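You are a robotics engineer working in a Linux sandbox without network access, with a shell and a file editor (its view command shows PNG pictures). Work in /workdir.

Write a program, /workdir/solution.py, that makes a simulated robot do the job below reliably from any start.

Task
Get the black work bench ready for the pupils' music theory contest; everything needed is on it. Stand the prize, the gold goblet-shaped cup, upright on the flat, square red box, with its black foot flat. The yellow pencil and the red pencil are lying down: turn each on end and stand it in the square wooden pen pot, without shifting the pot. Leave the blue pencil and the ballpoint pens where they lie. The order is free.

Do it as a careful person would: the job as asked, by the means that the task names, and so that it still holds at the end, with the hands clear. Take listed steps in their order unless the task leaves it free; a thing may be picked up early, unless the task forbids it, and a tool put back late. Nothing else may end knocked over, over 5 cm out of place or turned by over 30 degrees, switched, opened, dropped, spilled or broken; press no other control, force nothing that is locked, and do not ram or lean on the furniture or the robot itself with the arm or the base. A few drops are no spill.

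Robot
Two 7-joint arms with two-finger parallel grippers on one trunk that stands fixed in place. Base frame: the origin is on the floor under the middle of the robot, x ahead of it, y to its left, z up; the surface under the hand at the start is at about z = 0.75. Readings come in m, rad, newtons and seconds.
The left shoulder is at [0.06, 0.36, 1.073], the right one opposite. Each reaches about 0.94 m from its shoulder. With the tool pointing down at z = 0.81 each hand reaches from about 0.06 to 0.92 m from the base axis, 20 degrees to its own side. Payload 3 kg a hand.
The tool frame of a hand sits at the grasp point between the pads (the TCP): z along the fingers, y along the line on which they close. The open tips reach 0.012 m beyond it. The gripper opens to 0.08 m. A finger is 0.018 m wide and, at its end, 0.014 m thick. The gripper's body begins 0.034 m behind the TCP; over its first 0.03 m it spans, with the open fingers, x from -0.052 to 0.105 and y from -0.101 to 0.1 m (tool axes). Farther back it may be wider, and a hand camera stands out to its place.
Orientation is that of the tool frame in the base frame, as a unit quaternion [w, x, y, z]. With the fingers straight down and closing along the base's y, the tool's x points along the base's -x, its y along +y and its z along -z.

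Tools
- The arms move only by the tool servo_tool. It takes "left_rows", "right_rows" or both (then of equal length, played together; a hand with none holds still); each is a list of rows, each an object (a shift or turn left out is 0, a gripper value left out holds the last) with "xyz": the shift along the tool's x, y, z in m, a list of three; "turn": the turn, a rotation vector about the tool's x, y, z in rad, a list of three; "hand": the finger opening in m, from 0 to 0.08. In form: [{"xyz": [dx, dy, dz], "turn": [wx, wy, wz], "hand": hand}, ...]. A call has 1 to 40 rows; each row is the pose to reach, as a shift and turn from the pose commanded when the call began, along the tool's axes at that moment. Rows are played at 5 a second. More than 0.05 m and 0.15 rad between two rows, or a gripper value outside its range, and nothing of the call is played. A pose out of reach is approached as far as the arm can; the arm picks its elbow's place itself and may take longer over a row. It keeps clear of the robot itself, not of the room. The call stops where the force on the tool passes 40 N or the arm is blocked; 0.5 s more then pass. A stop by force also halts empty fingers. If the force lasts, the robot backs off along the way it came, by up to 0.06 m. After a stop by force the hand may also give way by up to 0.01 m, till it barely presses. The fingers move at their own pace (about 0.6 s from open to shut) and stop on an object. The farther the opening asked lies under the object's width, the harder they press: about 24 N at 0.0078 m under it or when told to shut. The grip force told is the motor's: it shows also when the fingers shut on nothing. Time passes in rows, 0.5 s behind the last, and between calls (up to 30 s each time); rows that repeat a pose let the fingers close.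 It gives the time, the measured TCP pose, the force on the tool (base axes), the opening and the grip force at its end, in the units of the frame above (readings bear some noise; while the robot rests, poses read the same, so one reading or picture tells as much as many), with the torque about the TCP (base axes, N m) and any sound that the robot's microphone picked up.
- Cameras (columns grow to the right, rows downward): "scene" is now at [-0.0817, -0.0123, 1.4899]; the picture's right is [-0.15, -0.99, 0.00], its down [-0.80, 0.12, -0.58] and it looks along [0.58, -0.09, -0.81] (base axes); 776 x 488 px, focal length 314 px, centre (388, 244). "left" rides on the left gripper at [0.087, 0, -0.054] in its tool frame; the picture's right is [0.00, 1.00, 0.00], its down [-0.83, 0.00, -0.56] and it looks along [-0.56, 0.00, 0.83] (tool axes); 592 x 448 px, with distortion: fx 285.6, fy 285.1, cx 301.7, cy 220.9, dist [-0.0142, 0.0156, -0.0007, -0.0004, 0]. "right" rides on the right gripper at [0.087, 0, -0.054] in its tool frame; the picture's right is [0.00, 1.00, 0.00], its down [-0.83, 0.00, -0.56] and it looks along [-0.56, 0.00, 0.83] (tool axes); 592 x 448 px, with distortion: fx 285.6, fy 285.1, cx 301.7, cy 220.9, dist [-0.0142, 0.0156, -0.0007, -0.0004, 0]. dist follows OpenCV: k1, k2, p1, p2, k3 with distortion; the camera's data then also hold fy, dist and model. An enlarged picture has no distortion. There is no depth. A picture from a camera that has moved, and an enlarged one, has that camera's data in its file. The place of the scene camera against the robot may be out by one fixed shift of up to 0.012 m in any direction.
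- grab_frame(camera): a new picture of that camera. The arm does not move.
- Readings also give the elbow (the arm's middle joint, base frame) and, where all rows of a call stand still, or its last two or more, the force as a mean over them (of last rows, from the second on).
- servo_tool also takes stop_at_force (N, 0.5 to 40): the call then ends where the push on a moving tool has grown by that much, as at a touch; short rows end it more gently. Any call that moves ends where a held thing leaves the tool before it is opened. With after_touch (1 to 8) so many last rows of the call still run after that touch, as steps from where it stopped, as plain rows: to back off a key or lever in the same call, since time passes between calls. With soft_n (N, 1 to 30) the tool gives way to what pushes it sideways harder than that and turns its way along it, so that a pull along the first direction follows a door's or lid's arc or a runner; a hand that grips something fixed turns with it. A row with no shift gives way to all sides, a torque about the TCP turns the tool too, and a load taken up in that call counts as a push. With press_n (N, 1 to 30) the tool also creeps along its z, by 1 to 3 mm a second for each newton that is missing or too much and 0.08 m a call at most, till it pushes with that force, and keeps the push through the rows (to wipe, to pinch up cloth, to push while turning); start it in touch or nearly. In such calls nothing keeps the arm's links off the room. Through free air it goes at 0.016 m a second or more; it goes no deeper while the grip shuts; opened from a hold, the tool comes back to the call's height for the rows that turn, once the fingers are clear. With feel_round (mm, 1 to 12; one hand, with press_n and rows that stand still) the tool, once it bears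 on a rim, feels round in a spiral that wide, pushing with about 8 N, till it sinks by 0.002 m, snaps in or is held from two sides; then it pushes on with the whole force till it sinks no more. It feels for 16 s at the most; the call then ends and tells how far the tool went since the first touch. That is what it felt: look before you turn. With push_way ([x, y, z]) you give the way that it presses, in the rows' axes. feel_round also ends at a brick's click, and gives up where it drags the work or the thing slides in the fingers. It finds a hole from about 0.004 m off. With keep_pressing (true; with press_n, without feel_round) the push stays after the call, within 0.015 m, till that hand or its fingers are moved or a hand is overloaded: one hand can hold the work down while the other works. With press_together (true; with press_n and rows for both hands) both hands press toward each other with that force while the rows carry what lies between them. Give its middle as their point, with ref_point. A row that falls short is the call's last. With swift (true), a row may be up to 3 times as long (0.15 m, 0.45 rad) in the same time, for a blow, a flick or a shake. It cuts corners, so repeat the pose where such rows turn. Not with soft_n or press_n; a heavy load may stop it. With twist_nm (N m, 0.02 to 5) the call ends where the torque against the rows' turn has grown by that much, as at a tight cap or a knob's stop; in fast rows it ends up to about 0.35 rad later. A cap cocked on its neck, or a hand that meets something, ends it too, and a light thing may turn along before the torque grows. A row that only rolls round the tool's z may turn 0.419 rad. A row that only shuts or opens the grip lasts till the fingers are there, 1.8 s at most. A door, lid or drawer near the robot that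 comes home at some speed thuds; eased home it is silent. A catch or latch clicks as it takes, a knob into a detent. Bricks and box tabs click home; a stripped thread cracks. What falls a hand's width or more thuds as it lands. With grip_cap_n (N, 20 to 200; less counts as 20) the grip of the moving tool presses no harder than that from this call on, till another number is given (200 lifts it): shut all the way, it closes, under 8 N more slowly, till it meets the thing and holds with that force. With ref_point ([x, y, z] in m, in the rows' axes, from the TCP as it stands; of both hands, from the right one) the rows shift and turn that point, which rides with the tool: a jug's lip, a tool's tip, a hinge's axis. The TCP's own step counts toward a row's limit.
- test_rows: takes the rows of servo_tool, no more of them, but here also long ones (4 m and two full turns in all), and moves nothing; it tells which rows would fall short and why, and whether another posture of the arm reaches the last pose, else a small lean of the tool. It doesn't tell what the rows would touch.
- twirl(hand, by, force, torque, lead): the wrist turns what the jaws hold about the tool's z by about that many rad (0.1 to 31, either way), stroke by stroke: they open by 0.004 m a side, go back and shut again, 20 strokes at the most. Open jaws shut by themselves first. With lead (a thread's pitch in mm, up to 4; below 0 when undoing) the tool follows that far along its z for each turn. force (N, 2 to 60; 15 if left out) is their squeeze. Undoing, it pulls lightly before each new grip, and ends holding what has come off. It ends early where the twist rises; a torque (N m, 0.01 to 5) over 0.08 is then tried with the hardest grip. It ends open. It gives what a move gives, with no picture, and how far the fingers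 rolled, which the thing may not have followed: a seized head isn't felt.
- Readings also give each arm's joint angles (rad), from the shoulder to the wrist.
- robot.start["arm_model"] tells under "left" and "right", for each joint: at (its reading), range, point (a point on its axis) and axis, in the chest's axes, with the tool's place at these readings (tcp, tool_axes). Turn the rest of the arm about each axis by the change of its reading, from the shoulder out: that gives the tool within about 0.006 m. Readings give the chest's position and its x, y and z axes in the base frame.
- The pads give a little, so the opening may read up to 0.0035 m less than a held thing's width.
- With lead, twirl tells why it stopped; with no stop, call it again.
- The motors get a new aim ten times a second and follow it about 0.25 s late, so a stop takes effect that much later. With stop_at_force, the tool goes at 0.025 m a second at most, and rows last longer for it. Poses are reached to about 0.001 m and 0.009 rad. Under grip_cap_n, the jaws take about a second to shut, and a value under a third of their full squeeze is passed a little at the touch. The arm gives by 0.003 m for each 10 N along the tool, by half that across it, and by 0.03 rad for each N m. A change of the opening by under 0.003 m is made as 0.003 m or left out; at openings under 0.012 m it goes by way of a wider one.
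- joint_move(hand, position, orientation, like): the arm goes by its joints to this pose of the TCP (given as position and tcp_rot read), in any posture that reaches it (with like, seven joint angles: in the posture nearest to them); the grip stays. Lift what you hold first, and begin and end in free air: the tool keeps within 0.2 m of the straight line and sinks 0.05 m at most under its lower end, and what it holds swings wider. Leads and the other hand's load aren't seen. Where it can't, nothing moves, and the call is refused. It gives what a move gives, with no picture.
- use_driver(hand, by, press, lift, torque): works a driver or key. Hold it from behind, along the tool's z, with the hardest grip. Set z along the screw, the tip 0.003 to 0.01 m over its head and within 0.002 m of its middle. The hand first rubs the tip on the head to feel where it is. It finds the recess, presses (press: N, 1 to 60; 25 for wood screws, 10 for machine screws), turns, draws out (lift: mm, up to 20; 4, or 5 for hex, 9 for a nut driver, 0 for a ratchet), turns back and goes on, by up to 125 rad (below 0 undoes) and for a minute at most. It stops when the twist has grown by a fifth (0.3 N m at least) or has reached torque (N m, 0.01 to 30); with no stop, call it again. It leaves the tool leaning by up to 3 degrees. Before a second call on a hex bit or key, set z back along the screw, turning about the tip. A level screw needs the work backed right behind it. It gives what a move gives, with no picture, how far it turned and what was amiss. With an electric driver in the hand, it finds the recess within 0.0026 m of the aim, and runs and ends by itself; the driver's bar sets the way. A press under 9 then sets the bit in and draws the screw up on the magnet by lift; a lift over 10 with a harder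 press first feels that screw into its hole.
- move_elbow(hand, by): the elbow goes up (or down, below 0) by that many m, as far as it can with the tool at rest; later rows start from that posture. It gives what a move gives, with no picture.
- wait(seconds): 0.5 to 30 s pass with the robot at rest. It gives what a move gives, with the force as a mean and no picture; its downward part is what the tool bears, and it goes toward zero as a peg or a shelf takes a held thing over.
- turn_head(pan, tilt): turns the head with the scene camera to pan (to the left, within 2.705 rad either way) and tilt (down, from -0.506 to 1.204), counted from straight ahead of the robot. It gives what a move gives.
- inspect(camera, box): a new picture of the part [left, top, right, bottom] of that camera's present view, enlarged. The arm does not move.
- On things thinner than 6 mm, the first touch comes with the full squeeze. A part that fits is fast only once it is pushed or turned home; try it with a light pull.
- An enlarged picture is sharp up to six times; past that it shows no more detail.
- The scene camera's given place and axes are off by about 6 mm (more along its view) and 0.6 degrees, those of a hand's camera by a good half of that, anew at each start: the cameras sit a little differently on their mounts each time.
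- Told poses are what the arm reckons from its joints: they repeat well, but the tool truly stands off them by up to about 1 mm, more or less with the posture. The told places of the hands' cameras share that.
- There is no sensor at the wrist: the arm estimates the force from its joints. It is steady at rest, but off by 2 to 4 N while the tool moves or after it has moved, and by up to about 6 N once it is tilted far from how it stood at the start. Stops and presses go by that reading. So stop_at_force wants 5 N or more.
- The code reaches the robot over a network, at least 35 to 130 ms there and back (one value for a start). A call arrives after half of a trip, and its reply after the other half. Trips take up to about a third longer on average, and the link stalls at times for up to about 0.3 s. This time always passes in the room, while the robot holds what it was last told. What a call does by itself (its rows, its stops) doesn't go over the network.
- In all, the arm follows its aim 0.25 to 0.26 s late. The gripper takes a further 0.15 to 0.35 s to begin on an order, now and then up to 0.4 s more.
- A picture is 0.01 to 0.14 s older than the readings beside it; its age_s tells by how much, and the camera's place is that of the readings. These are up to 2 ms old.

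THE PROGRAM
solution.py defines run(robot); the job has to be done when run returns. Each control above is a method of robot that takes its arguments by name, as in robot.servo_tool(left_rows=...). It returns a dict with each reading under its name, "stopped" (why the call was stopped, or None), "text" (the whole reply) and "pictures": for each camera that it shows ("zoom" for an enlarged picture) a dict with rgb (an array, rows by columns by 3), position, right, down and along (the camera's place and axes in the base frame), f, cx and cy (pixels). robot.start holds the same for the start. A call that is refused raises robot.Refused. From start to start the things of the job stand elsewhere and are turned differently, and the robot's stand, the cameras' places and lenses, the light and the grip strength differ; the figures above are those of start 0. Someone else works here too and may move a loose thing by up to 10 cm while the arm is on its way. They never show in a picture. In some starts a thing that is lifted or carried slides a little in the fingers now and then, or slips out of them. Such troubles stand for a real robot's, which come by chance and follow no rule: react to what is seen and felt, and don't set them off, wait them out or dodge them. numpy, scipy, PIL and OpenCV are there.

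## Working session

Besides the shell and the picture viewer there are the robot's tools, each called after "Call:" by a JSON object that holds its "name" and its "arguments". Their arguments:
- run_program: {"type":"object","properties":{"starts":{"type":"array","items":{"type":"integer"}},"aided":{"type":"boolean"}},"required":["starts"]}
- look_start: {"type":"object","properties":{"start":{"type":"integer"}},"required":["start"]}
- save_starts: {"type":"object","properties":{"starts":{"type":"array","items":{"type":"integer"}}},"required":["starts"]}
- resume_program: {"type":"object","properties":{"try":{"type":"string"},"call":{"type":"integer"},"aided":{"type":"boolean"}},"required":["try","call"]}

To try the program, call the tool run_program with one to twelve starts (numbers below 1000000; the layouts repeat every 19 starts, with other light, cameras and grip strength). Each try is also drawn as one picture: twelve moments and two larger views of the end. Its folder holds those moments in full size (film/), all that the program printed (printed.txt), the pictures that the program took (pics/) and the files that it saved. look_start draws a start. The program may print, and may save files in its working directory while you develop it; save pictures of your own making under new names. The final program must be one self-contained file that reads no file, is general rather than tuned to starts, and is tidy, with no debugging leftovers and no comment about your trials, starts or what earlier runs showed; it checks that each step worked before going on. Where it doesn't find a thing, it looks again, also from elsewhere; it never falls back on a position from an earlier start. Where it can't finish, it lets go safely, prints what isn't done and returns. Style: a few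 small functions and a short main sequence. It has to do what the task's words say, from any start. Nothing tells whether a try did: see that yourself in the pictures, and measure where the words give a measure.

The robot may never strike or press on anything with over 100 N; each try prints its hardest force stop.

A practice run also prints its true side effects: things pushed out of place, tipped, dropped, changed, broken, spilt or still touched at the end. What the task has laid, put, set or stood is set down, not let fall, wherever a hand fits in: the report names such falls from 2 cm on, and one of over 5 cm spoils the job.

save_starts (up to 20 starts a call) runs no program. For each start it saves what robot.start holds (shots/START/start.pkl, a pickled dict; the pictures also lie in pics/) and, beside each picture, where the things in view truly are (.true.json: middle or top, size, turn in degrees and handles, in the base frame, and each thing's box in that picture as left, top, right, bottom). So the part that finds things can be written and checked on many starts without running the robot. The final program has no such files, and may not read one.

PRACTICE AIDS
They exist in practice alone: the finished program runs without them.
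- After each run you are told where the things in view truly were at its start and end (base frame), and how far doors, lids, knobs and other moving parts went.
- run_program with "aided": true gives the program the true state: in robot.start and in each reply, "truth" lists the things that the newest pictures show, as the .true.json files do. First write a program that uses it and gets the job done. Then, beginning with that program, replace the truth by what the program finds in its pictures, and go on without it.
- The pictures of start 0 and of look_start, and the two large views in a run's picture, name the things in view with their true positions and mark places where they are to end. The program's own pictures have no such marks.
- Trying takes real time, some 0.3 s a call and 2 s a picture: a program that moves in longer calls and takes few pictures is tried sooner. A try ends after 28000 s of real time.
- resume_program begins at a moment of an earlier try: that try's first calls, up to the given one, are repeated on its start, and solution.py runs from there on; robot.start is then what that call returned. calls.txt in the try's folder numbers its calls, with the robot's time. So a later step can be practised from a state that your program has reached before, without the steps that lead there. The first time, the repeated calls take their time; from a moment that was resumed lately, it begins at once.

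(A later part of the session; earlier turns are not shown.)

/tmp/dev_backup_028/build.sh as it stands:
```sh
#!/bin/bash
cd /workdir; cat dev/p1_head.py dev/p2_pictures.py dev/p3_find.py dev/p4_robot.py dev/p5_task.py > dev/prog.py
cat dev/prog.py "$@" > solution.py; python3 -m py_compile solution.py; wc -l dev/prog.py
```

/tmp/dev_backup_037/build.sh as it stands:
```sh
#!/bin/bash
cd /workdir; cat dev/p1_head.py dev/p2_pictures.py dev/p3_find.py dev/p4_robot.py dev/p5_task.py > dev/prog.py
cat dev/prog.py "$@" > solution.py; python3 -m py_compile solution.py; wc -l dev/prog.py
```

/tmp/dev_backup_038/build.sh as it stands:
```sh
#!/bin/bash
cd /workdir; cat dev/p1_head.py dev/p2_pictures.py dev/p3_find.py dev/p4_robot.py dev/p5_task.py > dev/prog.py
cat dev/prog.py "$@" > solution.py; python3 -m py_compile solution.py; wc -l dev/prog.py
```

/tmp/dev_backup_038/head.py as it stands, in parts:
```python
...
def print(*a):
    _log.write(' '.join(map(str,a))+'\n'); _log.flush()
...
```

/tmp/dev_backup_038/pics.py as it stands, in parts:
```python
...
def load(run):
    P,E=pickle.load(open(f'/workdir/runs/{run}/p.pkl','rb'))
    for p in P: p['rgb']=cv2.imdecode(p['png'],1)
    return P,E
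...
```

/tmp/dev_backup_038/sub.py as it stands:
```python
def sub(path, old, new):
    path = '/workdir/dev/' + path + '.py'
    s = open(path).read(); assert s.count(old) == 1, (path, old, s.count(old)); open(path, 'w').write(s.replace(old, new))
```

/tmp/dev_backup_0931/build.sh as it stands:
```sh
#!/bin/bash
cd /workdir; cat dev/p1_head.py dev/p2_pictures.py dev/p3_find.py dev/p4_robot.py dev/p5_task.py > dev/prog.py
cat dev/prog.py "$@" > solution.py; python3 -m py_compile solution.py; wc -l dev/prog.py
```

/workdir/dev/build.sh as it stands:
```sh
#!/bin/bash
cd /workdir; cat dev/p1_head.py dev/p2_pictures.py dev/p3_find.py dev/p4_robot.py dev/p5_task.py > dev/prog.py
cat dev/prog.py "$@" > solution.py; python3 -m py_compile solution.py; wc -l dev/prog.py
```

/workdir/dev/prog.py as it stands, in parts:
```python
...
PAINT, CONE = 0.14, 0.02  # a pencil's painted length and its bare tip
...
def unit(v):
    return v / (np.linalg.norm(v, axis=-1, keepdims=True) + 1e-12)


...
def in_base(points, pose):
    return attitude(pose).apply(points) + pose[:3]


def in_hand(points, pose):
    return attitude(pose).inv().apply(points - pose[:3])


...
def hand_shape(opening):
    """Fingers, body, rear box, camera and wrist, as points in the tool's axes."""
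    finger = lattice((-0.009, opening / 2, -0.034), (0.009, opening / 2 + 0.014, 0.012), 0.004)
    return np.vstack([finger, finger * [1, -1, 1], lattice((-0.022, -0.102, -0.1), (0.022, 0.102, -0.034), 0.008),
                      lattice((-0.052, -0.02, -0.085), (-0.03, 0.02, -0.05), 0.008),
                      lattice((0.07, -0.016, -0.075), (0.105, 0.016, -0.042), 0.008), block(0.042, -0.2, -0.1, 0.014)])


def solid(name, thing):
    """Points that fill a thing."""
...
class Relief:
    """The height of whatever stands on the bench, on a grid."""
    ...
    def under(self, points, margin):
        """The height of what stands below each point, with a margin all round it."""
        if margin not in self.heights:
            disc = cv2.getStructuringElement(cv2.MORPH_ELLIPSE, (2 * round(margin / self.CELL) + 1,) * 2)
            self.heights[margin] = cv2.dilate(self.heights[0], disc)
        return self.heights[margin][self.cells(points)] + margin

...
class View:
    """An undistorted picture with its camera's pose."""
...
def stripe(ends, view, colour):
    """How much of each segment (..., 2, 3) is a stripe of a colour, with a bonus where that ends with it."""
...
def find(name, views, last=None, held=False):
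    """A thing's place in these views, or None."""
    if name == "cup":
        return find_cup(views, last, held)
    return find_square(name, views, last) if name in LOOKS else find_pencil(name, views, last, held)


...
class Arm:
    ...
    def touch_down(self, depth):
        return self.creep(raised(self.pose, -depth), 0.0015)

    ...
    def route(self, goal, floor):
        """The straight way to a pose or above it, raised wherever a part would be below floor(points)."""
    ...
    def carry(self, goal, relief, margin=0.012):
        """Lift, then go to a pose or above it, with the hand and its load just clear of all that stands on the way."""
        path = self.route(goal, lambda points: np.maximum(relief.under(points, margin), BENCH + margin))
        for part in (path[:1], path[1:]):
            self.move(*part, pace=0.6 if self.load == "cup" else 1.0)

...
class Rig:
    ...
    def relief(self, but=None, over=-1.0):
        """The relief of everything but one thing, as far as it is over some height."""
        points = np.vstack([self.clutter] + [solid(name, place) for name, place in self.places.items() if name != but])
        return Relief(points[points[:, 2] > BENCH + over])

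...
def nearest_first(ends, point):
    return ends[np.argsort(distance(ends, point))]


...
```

```bash
cd /workdir && cat > /tmp/route17.py <<'E'
import sys,json,numpy as np
sys.path.insert(0,'/workdir/dev')
import prog as P
from PIL import Image
D='/workdir/runs/040_start80017/pics/'
def pic(n):
    d=json.load(open(D+f'{n:03d}_zoom.json')); d['rgb']=np.array(Image.open(D+f'{n:03d}_zoom.png').convert('RGB')); return d
err={'left': [3, -4, -4, 2, 4, -3], 'right': [-2, 0, 6, 1, 3, -3], 'scene': [-4, -1, -2, -5, 14, -1]}
def views(ns): return [P.View(c,pic(n),np.array(err[c])/1000) for c,n in zip(('scene','left','right'),ns)]
def hand(n):
    d=pic(n); A=np.array([d['right'],d['down'],d['along']]); T=np.array([[0,1,0],[-.8305,0,-.557],[-.557,0,.8305]])
    R=P.Rot.from_matrix(A.T@T); pos=np.array(d['position'])-R.apply([.087,0,-.054])
    yaw,roll,pitch=R.as_euler('ZXY',degrees=True); return np.r_[pos,yaw,-pitch%360-180,roll]
np.set_printoptions(precision=3,suppress=True,linewidth=200)
g=hand(170); g[2]-=0.04; h=hand(178); print(g,h)
v=views((169,170,171)); red=P.find('red',v); yel=P.find('yellow',v); pot=P.find('pot',v); print(red,yel,pot)
v=views((177,178,179)); red2=P.find('red',v,None,True); print(red2, P.find('yellow',v))
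red=P.nearest_first(red,g[:3])
print('in hand at grasp',P.in_hand(red,g),'at hover',P.in_hand(red2,h))
class A(P.Arm):
    def __init__(s): s.load='red'; s.load_ends=P.in_hand(red,g)
    pose=g
    def read(s,n): return 0.007
a=A(); rel=P.Relief(np.vstack([P.solid('pot',pot),P.solid('yellow',yel)]))
Y=P.solid('yellow',yel); Y=Y[Y[:,2]<yel[0,2]+0.02]
from scipy.spatial import cKDTree
t=cKDTree(Y)
for m in (0.012,0.03):
    path=a.route(h,lambda p:np.maximum(rel.under(p,m),P.BENCH+m)); print(m)
    for p in path[::2]:
        H=P.in_base(P.hand_shape(0.007),p); L=P.in_base(P.solid('red',a.load_ends),p); L2=P.in_base(P.solid('red',P.in_hand(red2,h)),p)
        br=P.in_base(np.linspace([0.02,0,-0.09],[0.08,0,-0.06],10),p)
        print(p,'hand %.3f pencil %.3f as later seen %.3f bracket %.3f'%(t.query(H)[0].min(),t.query(L)[0].min(),t.query(L2)[0].min(),t.query(br)[0].min()))
E
python3 /tmp/route17.py
```

```text
[ 0.728  0.159  0.764 -0.761 15.311 -0.11 ] [  0.503   0.071   0.999 102.52  -79.273  -2.533]
[[0.859 0.158 0.755]
 [0.719 0.161 0.753]] [[0.577 0.07  0.903]
 [0.567 0.054 0.764]] [0.54  0.028 0.75  0.    0.    0.016]
[[0.505 0.06  1.008]
 [0.512 0.053 0.869]] [[0.483 0.067 0.87 ]
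 [0.571 0.052 0.762]]
in hand at grasp [[ 0.011  0.001  0.007]
 [-0.124  0.001  0.042]] at hover [[ 0.011 -0.     0.009]
 [-0.125  0.001  0.044]]
0.012
[ 0.728  0.159  0.784 -0.761 15.311 -0.11 ] hand 0.078 pencil 0.164 as later seen 0.163 bracket 0.115
[ 0.716  0.155  0.804  4.977 10.056 -0.245] hand 0.066 pencil 0.146 as later seen 0.146 bracket 0.096
[ 0.703  0.15   0.824 10.715  4.801 -0.379] hand 0.047 pencil 0.128 as later seen 0.128 bracket 0.078
[ 0.691  0.145  0.844 16.453 -0.453 -0.514] hand 0.030 pencil 0.111 as later seen 0.111 bracket 0.061
[ 0.678  0.14   0.864 22.19  -5.708 -0.649] hand 0.018 pencil 0.094 as later seen 0.094 bracket 0.049
[  0.666   0.135   0.874  27.928 -10.963  -0.783] hand 0.016 pencil 0.079 as later seen 0.079 bracket 0.047
[  0.653   0.13    0.87   33.666 -16.217  -0.918] hand 0.017 pencil 0.067 as later seen 0.067 bracket 0.042
[  0.641   0.125   0.866  39.404 -21.472  -1.052] hand 0.018 pencil 0.055 as later seen 0.055 bracket 0.039
[  0.628   0.12    0.881  45.142 -26.726  -1.187] hand 0.035 pencil 0.041 as later seen 0.041 bracket 0.053
[  0.616   0.115   0.901  50.88  -31.981  -1.322] hand 0.044 pencil 0.027 as later seen 0.026 bracket 0.074
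[  0.603   0.11    0.921  56.617 -37.236  -1.456] hand 0.029 pencil 0.021 as later seen 0.020 bracket 0.096
[  0.591   0.105   0.937  62.355 -42.49   -1.591] hand 0.021 pencil 0.023 as later seen 0.022 bracket 0.112
[  0.578   0.1     0.944  68.093 -47.745  -1.726] hand 0.020 pencil 0.021 as later seen 0.020 bracket 0.118
[  0.566   0.096   0.949  73.831 -52.999  -1.86 ] hand 0.018 pencil 0.021 as later seen 0.019 bracket 0.122
[  0.553   0.091   0.963  79.569 -58.254  -1.995] hand 0.029 pencil 0.026 as later seen 0.025 bracket 0.133
[  0.541   0.086   0.983  85.307 -63.509  -2.129] hand 0.051 pencil 0.035 as later seen 0.034 bracket 0.148
[  0.528   0.081   1.003  91.044 -68.763  -2.264] hand 0.074 pencil 0.041 as later seen 0.042 bracket 0.164
[  0.516   0.076   1.003  96.782 -74.018  -2.399] hand 0.081 pencil 0.047 as later seen 0.048 bracket 0.166
[  0.503   0.071   1.003 102.52  -79.273  -2.533] hand 0.084 pencil 0.056 as later seen 0.057 bracket 0.169
0.03
[ 0.728  0.159  0.86  -0.761 15.311 -0.11 ] hand 0.078 pencil 0.154 as later seen 0.154 bracket 0.105
[ 0.716  0.155  0.88   4.977 10.056 -0.245] hand 0.059 pencil 0.136 as later seen 0.136 bracket 0.087
[ 0.703  0.15   0.9   10.715  4.801 -0.379] hand 0.046 pencil 0.119 as later seen 0.119 bracket 0.078
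[ 0.691  0.145  0.91  16.453 -0.453 -0.514] hand 0.042 pencil 0.103 as later seen 0.103 bracket 0.076
[ 0.678  0.14   0.906 22.19  -5.708 -0.649] hand 0.039 pencil 0.089 as later seen 0.089 bracket 0.070
[  0.666   0.135   0.898  27.928 -10.963  -0.783] hand 0.038 pencil 0.076 as later seen 0.076 bracket 0.063
[  0.653   0.13    0.894  33.666 -16.217  -0.918] hand 0.040 pencil 0.063 as later seen 0.064 bracket 0.061
[  0.641   0.125   0.914  39.404 -21.472  -1.052] hand 0.063 pencil 0.049 as later seen 0.049 bracket 0.081
[  0.628   0.12    0.934  45.142 -26.726  -1.187] hand 0.053 pencil 0.043 as later seen 0.042 bracket 0.104
[  0.616   0.115   0.951  50.88  -31.981  -1.322] hand 0.046 pencil 0.047 as later seen 0.045 bracket 0.123
[  0.603   0.11    0.964  56.617 -37.236  -1.456] hand 0.047 pencil 0.047 as later seen 0.046 bracket 0.138
[  0.591   0.105   0.98   62.355 -42.49   -1.591] hand 0.053 pencil 0.047 as later seen 0.046 bracket 0.154
[  0.578   0.1     0.999  68.093 -47.745  -1.726] hand 0.065 pencil 0.045 as later seen 0.044 bracket 0.169
[  0.566   0.096   1.018  73.831 -52.999  -1.86 ] hand 0.082 pencil 0.043 as later seen 0.042 bracket 0.183
[  0.553   0.091   1.022  79.569 -58.254  -1.995] hand 0.087 pencil 0.036 as later seen 0.035 bracket 0.183
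[  0.541   0.086   1.021  85.307 -63.509  -2.129] hand 0.087 pencil 0.036 as later seen 0.036 bracket 0.180
[  0.528   0.081   1.021  91.044 -68.763  -2.264] hand 0.091 pencil 0.042 as later seen 0.042 bracket 0.179
[  0.516   0.076   1.021  96.782 -74.018  -2.399] hand 0.096 pencil 0.048 as later seen 0.049 bracket 0.179
[  0.503   0.071   1.021 102.52  -79.273  -2.533] hand 0.099 pencil 0.058 as later seen 0.059 bracket 0.181
```

```bash
cd /workdir && cp -r dev /tmp/dev_backup_042 && cp dev/prog.py /tmp/prog_old.py && python3 - <<'E'
import sys; sys.path.insert(0,'/workdir/dev')
from sub import sub
sub('p3_find','''def stripe(ends, view, colour):
    """How much of each segment (..., 2, 3) is a stripe of a colour, with a bonus where that ends with it."""
''','''def stripe(ends, view, colour, held):
    """How much of each segment (..., 2, 3) is a stripe of a colour, with a bonus where that ends with it.

    The end that may be hidden counts less: the upper one in a hand, the lower one in the pot."""
''')
sub('p3_find','''    return np.nansum(values[..., :30], -1) / 30 + 0.12 * np.nansum(steps, -1)
''','''    weights = 0.12 + 0.08 * unit(axis)[..., 2] * ([1, -1] if held else [-1, 1])
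    return np.nansum(values[..., :30], -1) / 30 + np.nansum(weights * steps, -1)
''')
sub('p3_find','sum(stripe(ends, view, colour) for view in views) - 50','sum(stripe(ends, view, colour, held) for view in views) - 50')
sub('p3_find','1.5 * stripe(ends, view, colour) for','1.5 * stripe(ends, view, colour, held) for')
sub('p4_robot','''    def carry(self, goal, relief, margin=0.012):
        """Lift, then go to a pose or above it, with the hand and its load just clear of all that stands on the way."""
''','''    def carry(self, goal, relief, extra=0.0):
        """Lift, then go to a pose or above it, clear of all that stands on the way; with the cup, low and slowly."""
        margin, pace = (0.012 + extra, 0.6) if self.load == "cup" else (0.03 + extra, 1.0)
''')
sub('p4_robot','''pace=0.6 if self.load == "cup" else 1.0)''','''pace=pace)''')
sub('p4_robot','''self.carry(self.picked_at, relief, margin=0.04)''','''self.carry(self.picked_at, relief, extra=0.028)''')
sub('p5_task','''arm.carry(start, rig.relief(), margin=0.03)''','''arm.carry(start, rig.relief())''')
sub('p5_task','''arm.touch_down(CONE + 0.02)''','''arm.touch_down(CONE + 0.03)''')
E
cat dev/p1_head.py dev/p2_pictures.py dev/p3_find.py dev/p4_robot.py dev/p5_task.py > /tmp/prog_new.py; cat dev/pics.py; python3 - <<'E'
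import pickle,glob
n=0
for f in sorted(glob.glob('/workdir/runs/*/p.pkl'))[-30:]:
    p=pickle.load(open(f,'rb'))[0]
    t=[t for q in p for t in q['truth'] if t['name']=='pencil' and t['centre'][2]>0.9]
    print(f.split('/')[3],len(p),len(t), t[0] if t and n<3 else ''); n+=bool(t)
E
```

```text
import pickle,cv2,numpy as np,sys
def load(run):
    P,E=pickle.load(open(f'/workdir/runs/{run}/p.pkl','rb'))
    for p in P: p['rgb']=cv2.imdecode(p['png'],1)
    return P,E
def views(run,idx,PE=None):
    import prog
    P,E=PE or load(run); out=[]
    for i in idx:
        e=[x for n,x in E if n<=i+9]; e=(e[-1] if e else E[0][1])
        out.append(prog.View(P[i]['cam'],P[i],e[P[i]['cam']]))
    return out
if __name__=='__main__':
    P,E=load(sys.argv[1]); ims=[cv2.resize(P[int(i)]['rgb'],(560,420),interpolation=cv2.INTER_AREA) for i in sys.argv[2:]]
    while len(ims)%3: ims.append(ims[0]*0)
    cv2.imwrite('/tmp/a.png',np.vstack([np.hstack(ims[k:k+3]) for k in range(0,len(ims),3)])[...,::-1])
028_start127 99 0 
028_start128 48 0 
028_start129 48 0 
028_start130 48 0 
028_start131 48 0 
028_start132 48 0 
029_start5001 48 0 
029_start5002 72 0 
029_start5003 48 0 
029_start5004 51 0 
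029_start5005 48 0 
029_start5006 48 0 
029_start5007 78 0 
029_start5008 63 0 
031_start70016 63 0 
031_start70020 159 0 
035_start1 90 0 
035_start2 147 0 
035_start5 156 0 
036_start1 174 30 {'name': 'pencil', 'centre': [0.56, 0.158, 0.933], 'size': [0.16, 0.007, 0.008], 'yaw': 130.0, 'tilt': 92, 'foot_top_z': [0.853, 1.013]}
036_start20 177 42 {'name': 'pencil', 'centre': [0.56, 0.157, 0.933], 'size': [0.16, 0.007, 0.008], 'yaw': 132.0, 'tilt': 93, 'foot_top_z': [0.853, 1.013]}
036_start24 162 39 {'name': 'pencil', 'centre': [0.558, 0.108, 0.953], 'size': [0.16, 0.007, 0.008], 'yaw': -35.0, 'tilt': 93, 'foot_top_z': [0.873, 1.033]}
036_start5 156 39 
038_start1 165 24 
038_start20 171 30 
038_start39 162 36 
038_start58 153 36 
041_start80014 51 9 
041_start80017 48 6 
042_start80017 114 0 
```

```bash
cd /workdir && cat > /tmp/evalax.py <<'E'
import sys,re,glob,pickle,cv2,numpy as np,importlib
sys.path.insert(0,'/tmp')
import prog_old as O, prog_new as N
part=int(sys.argv[1]); out=[]
runs=[f.split('/')[3] for f in sorted(glob.glob('/workdir/runs/*/p.pkl'))]
for run in runs[::-1][part::2]:
    P,E=pickle.load(open(f'/workdir/runs/{run}/p.pkl','rb'))
    if not any(p.get('truth') for p in P): continue
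    seen=0
    for line in open(f'/workdir/runs/{run}/log.txt'):
        m=re.match(r'\s+see (\d+) (yellow|red) \[([^\]]*)\] lean (\d+) hd (-?\d+) (\S+)',line)
        if not m: continue
        i,name=int(m[1]),m[2]; c=np.array(m[3].split(),float); L,H=np.radians([int(m[4]),int(m[5])])
        if c[2]<0.78 or m[6].count('/')!=2: continue
        if ''.join(p['cam'][0] for p in P[i-2:i+1])!='slr': continue
        T=[t for p in P[i-2:i+1] for t in p['truth'] if t['name']=='pencil']
        if not T: continue
        t=min(T,key=lambda t:np.linalg.norm(c-t['centre']))
        if np.linalg.norm(c-t['centre'])>0.045: continue
        seen+=1
        if seen>24: break
        ax=np.array([np.sin(L)*np.cos(H),np.sin(L)*np.sin(H),np.cos(L)]); last=c+np.outer([.07,-.07],ax); held=c[2]>0.875
        e=[x for n,x in E if n<=i+1][-1]
        V=[O.View(p['cam'],dict(p,rgb=cv2.imdecode(p['png'],1)),e[p['cam']]) for p in P[i-2:i+1]]
        r=[]
        for M in (O,N):
            f=M.find(name,V,last,held)
            if f is None: r+= [np.nan,np.nan]; continue
            d=(f.mean(0)-t['centre'])*1000; a=O.unit(f[0]-f[1]); r+=[d@a,np.linalg.norm(d-(d@a)*a)]
        out.append((run,i,name,held,np.degrees(L),*r))
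    pickle.dump(out,open(f'/tmp/evalax{part}.pkl','wb'))
E
(timeout 550 python3 /tmp/evalax.py 0 & timeout 550 python3 /tmp/evalax.py 1; wait); python3 - <<'E'
import pickle,numpy as np
R=[r for k in (0,1) for r in pickle.load(open(f'/tmp/evalax{k}.pkl','rb'))]
for title,sel in (('held',lambda r:r[3]),('steep',lambda r:not r[3] and r[4]<22),('across',lambda r:not r[3] and r[4]>=22)):
    A=np.array([r[5:] for r in R if sel(r)]); print(title,len(A))
    for k,w in ((0,'old'),(2,'new')):
        e=np.abs(np.abs(A[:,k])-10); print('  ',w,'none',np.isnan(e).sum(),'axial med %.1f p90 %.1f max %.1f  >5mm %d'%(np.nanmedian(e),np.nanpercentile(e,90),np.nanmax(e),(e>5).sum()),' lateral med %.1f max %.1f'%(np.nanmedian(A[:,k+1]),np.nanmax(A[:,k+1])), np.histogram(A[:,k][np.isfinite(A[:,k])],np.arange(-42.5,43,5))[0])
E
```

```text
held 110
   old none 0 axial med 1.7 p90 6.7 max 17.8  >5mm 14  lateral med 0.8 max 2.9 [ 0  0  2  0  2  6 47  6  7 12 28  0  0  0  0  0  0]
   new none 0 axial med 2.3 p90 7.7 max 17.1  >5mm 15  lateral med 0.8 max 3.1 [ 0  0  0  1  0 10 52  1 11 25 10  0  0  0  0  0  0]
steep 199
   old none 0 axial med 1.7 p90 4.5 max 9.8  >5mm 13  lateral med 1.1 max 27.2 [ 0  0  0  0  0  2 60 32  2  7 64 32  0  0  0  0  0]
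   new none 1 axial med 1.9 p90 4.5 max 9.4  >5mm 9  lateral med 1.1 max 21.1 [ 0  0  0  0  0  3 60 33  2 12 57 31  0  0  0  0  0]
across 47
   old none 0 axial med 2.7 p90 7.2 max 17.1  >5mm 13  lateral med 1.3 max 15.4 [ 0  0  0  0  0  3 10 13  2  1 13  3  0  2  0  0  0]
   new none 0 axial med 2.4 p90 7.0 max 14.7  >5mm 12  lateral med 1.4 max 15.5 [ 0  0  0  0  0  3 10 15  1  0 14  2  1  1  0  0  0]Traceback (most recent call last):
  File "/tmp/evalax.py", line 7, in <module>
    P,E=pickle.load(open(f'/workdir/runs/{run}/p.pkl','rb'))
    ^^^
ValueError: too many values to unpack (expected 2)
Traceback (most recent call last):
  File "/tmp/evalax.py", line 7, in <module>
    P,E=pickle.load(open(f'/workdir/runs/{run}/p.pkl','rb'))
    ^^^
ValueError: not enough values to unpack (expected 2, got 0)
```

```bash
cd /workdir && python3 - <<'E'
import pickle,numpy as np,sys,cv2
R=[r for k in (0,1) for r in pickle.load(open(f'/tmp/evalax{k}.pkl','rb'))]
for r in R:
    if r[3] and max(abs(abs(r[5])-10),abs(abs(r[7])-10))>6 or not np.isfinite(r[7]) or r[8]>6 or r[6]>6: print(r[0],r[1],r[2],r[3],np.round(r[4:],1))
sys.path.insert(0,'/tmp')
import prog_old as O, prog_new as N
P,E=pickle.load(open('runs/042_start80017/p.pkl','rb'))
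for i,c,held in ((32,[.568,.057,.942],1),(65,[.569,.059,.94],1),(68,[.57,.058,.958],1),(86,[.568,.056,.938],1),(89,[.569,.058,.952],1),(107,[.567,.054,.938],1),(110,[.569,.057,.95],1)):
    e=[x for n,x in E if n<=i+1][-1]
    V=[O.View(p['cam'],dict(p,rgb=cv2.imdecode(p['png'],1)),e[p['cam']]) for p in P[i-2:i+1]]
    last=np.array(c)+np.outer([.07,-.07],[0.05,0.05,1])
    print(i,[M.find('yellow',V,last,True).mean(0).round(4) for M in (O,N)])
E
```

```text
038_start1 20 red False [18.   0.2 18.2  1.2 16.3]
038_start1 23 red False [15.   7.  14.8  6.4 15.2]
038_start1 26 red False [ 12.  -17.1  19.9 -17.1  19.9]
036_start24 71 red False [  2.  -11.7   7.9 -11.5   7.7]
036_start1 17 red True [2.  4.5 1.1 3.3 1.5]
036_start1 20 red False [19.   8.2 20.9  8.3 21.1]
036_start1 35 red False [52.  -0.  15.4 -0.  15.5]
017_start25 32 yellow True [ 3.  -3.5  1.4 -3.4  1.5]
017_start25 80 yellow True [  8.  -27.8   1.3 -12.    1.2]
017_start25 83 yellow True [  9.  -27.6   1.1 -27.1   1. ]
016_start35 191 red False [10.  15.6 27.2  nan  nan]
038_start20 71 red True [  8.  -22.3   0.8 -13.7   0.9]
038_start20 74 red True [  4.  -22.    0.5 -12.5   0.7]
017_start35 17 yellow True [ 4.  11.6  0.2 -0.5  0.1]
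017_start35 41 yellow True [10.   9.5  1.   2.2  1.1]
017_start35 53 yellow True [ 5.  -0.3  0.9  0.5  0.7]
017_start35 56 yellow True [4.  0.1 0.4 0.3 0.4]
017_start35 80 yellow True [8.  9.5 0.3 1.  0.3]
016_start44 122 yellow True [7.  1.1 0.5 1.2 0.5]
016_start44 125 yellow True [7.  1.6 0.6 2.  0.5]
016_start44 128 yellow True [8.  0.5 0.3 0.9 0.2]
016_start44 164 yellow True [32.   5.8  1.5  3.7  1.3]
016_start44 167 yellow True [8.  6.9 0.9 2.3 1. ]
016_start44 188 yellow True [6.  0.2 0.3 1.3 0.3]
016_start44 191 yellow True [ 8.  -0.4  0.5  2.   0.5]
32 [array([0.569 , 0.0577, 0.9425]), array([0.5689, 0.0577, 0.9422])]
65 [array([0.5694, 0.0593, 0.9153]), array([0.5705, 0.0604, 0.9379])]
68 [array([0.5699, 0.058 , 0.9422]), array([0.5706, 0.0589, 0.9571])]
86 [array([0.5688, 0.0562, 0.928 ]), array([0.569 , 0.0566, 0.9324])]
89 [array([0.5693, 0.0586, 0.9427]), array([0.5696, 0.059 , 0.9473])]
107 [array([0.5672, 0.0544, 0.9313]), array([0.5673, 0.0547, 0.933 ])]
110 [array([0.5696, 0.0572, 0.9431]), array([0.5699, 0.0576, 0.9473])]
```

```bash
cd /workdir && dev/build.sh && diff /tmp/solution_final_b.py solution.py; awk 'length>120' solution.py | wc -l; python3 -m pyflakes solution.py 2>&1 | head; cp solution.py /tmp/solution_final_c.py
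```

```text
932 dev/prog.py
385,386c385,388
< def stripe(ends, view, colour):
<     """How much of each segment (..., 2, 3) is a stripe of a colour, with a bonus where that ends with it."""
---
> def stripe(ends, view, colour, held):
>     """How much of each segment (..., 2, 3) is a stripe of a colour, with a bonus where that ends with it.
> 
>     The end that may be hidden counts less: the upper one in a hand, the lower one in the pot."""
393c395,396
<     return np.nansum(values[..., :30], -1) / 30 + 0.12 * np.nansum(steps, -1)
---
>     weights = 0.12 + 0.08 * unit(axis)[..., 2] * ([1, -1] if held else [-1, 1])
>     return np.nansum(values[..., :30], -1) / 30 + np.nansum(weights * steps, -1)
413c416
<         return sum(stripe(ends, view, colour) for view in views) - 50 * sunk - 2 * len(views) * afloat
---
>         return sum(stripe(ends, view, colour, held) for view in views) - 50 * sunk - 2 * len(views) * afloat
432c435
<         if shown([1.5 * stripe(ends, view, colour) for view in views]):
---
>         if shown([1.5 * stripe(ends, view, colour, held) for view in views]):
547,548c550,552
<     def carry(self, goal, relief, margin=0.012):
<         """Lift, then go to a pose or above it, with the hand and its load just clear of all that stands on the way."""
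---
>     def carry(self, goal, relief, extra=0.0):
>         """Lift, then go to a pose or above it, clear of all that stands on the way; with the cup, low and slowly."""
>         margin, pace = (0.012 + extra, 0.6) if self.load == "cup" else (0.03 + extra, 1.0)
551c555
<             self.move(*part, pace=0.6 if self.load == "cup" else 1.0)
---
>             self.move(*part, pace=pace)
576c580
<                 self.carry(self.picked_at, relief, margin=0.04)
---
>                 self.carry(self.picked_at, relief, extra=0.028)
859c863
<             arm.carry(start, rig.relief(), margin=0.03)
---
>             arm.carry(start, rig.relief())
887c891
<     require(arm.touch_down(CONE + 0.02) and arm.holding, f"{THINGS[name]} did not reach the pot's floor")
---
>     require(arm.touch_down(CONE + 0.03) and arm.holding, f"{THINGS[name]} did not reach the pot's floor")
0
python3.13: No module named pyflakes
```

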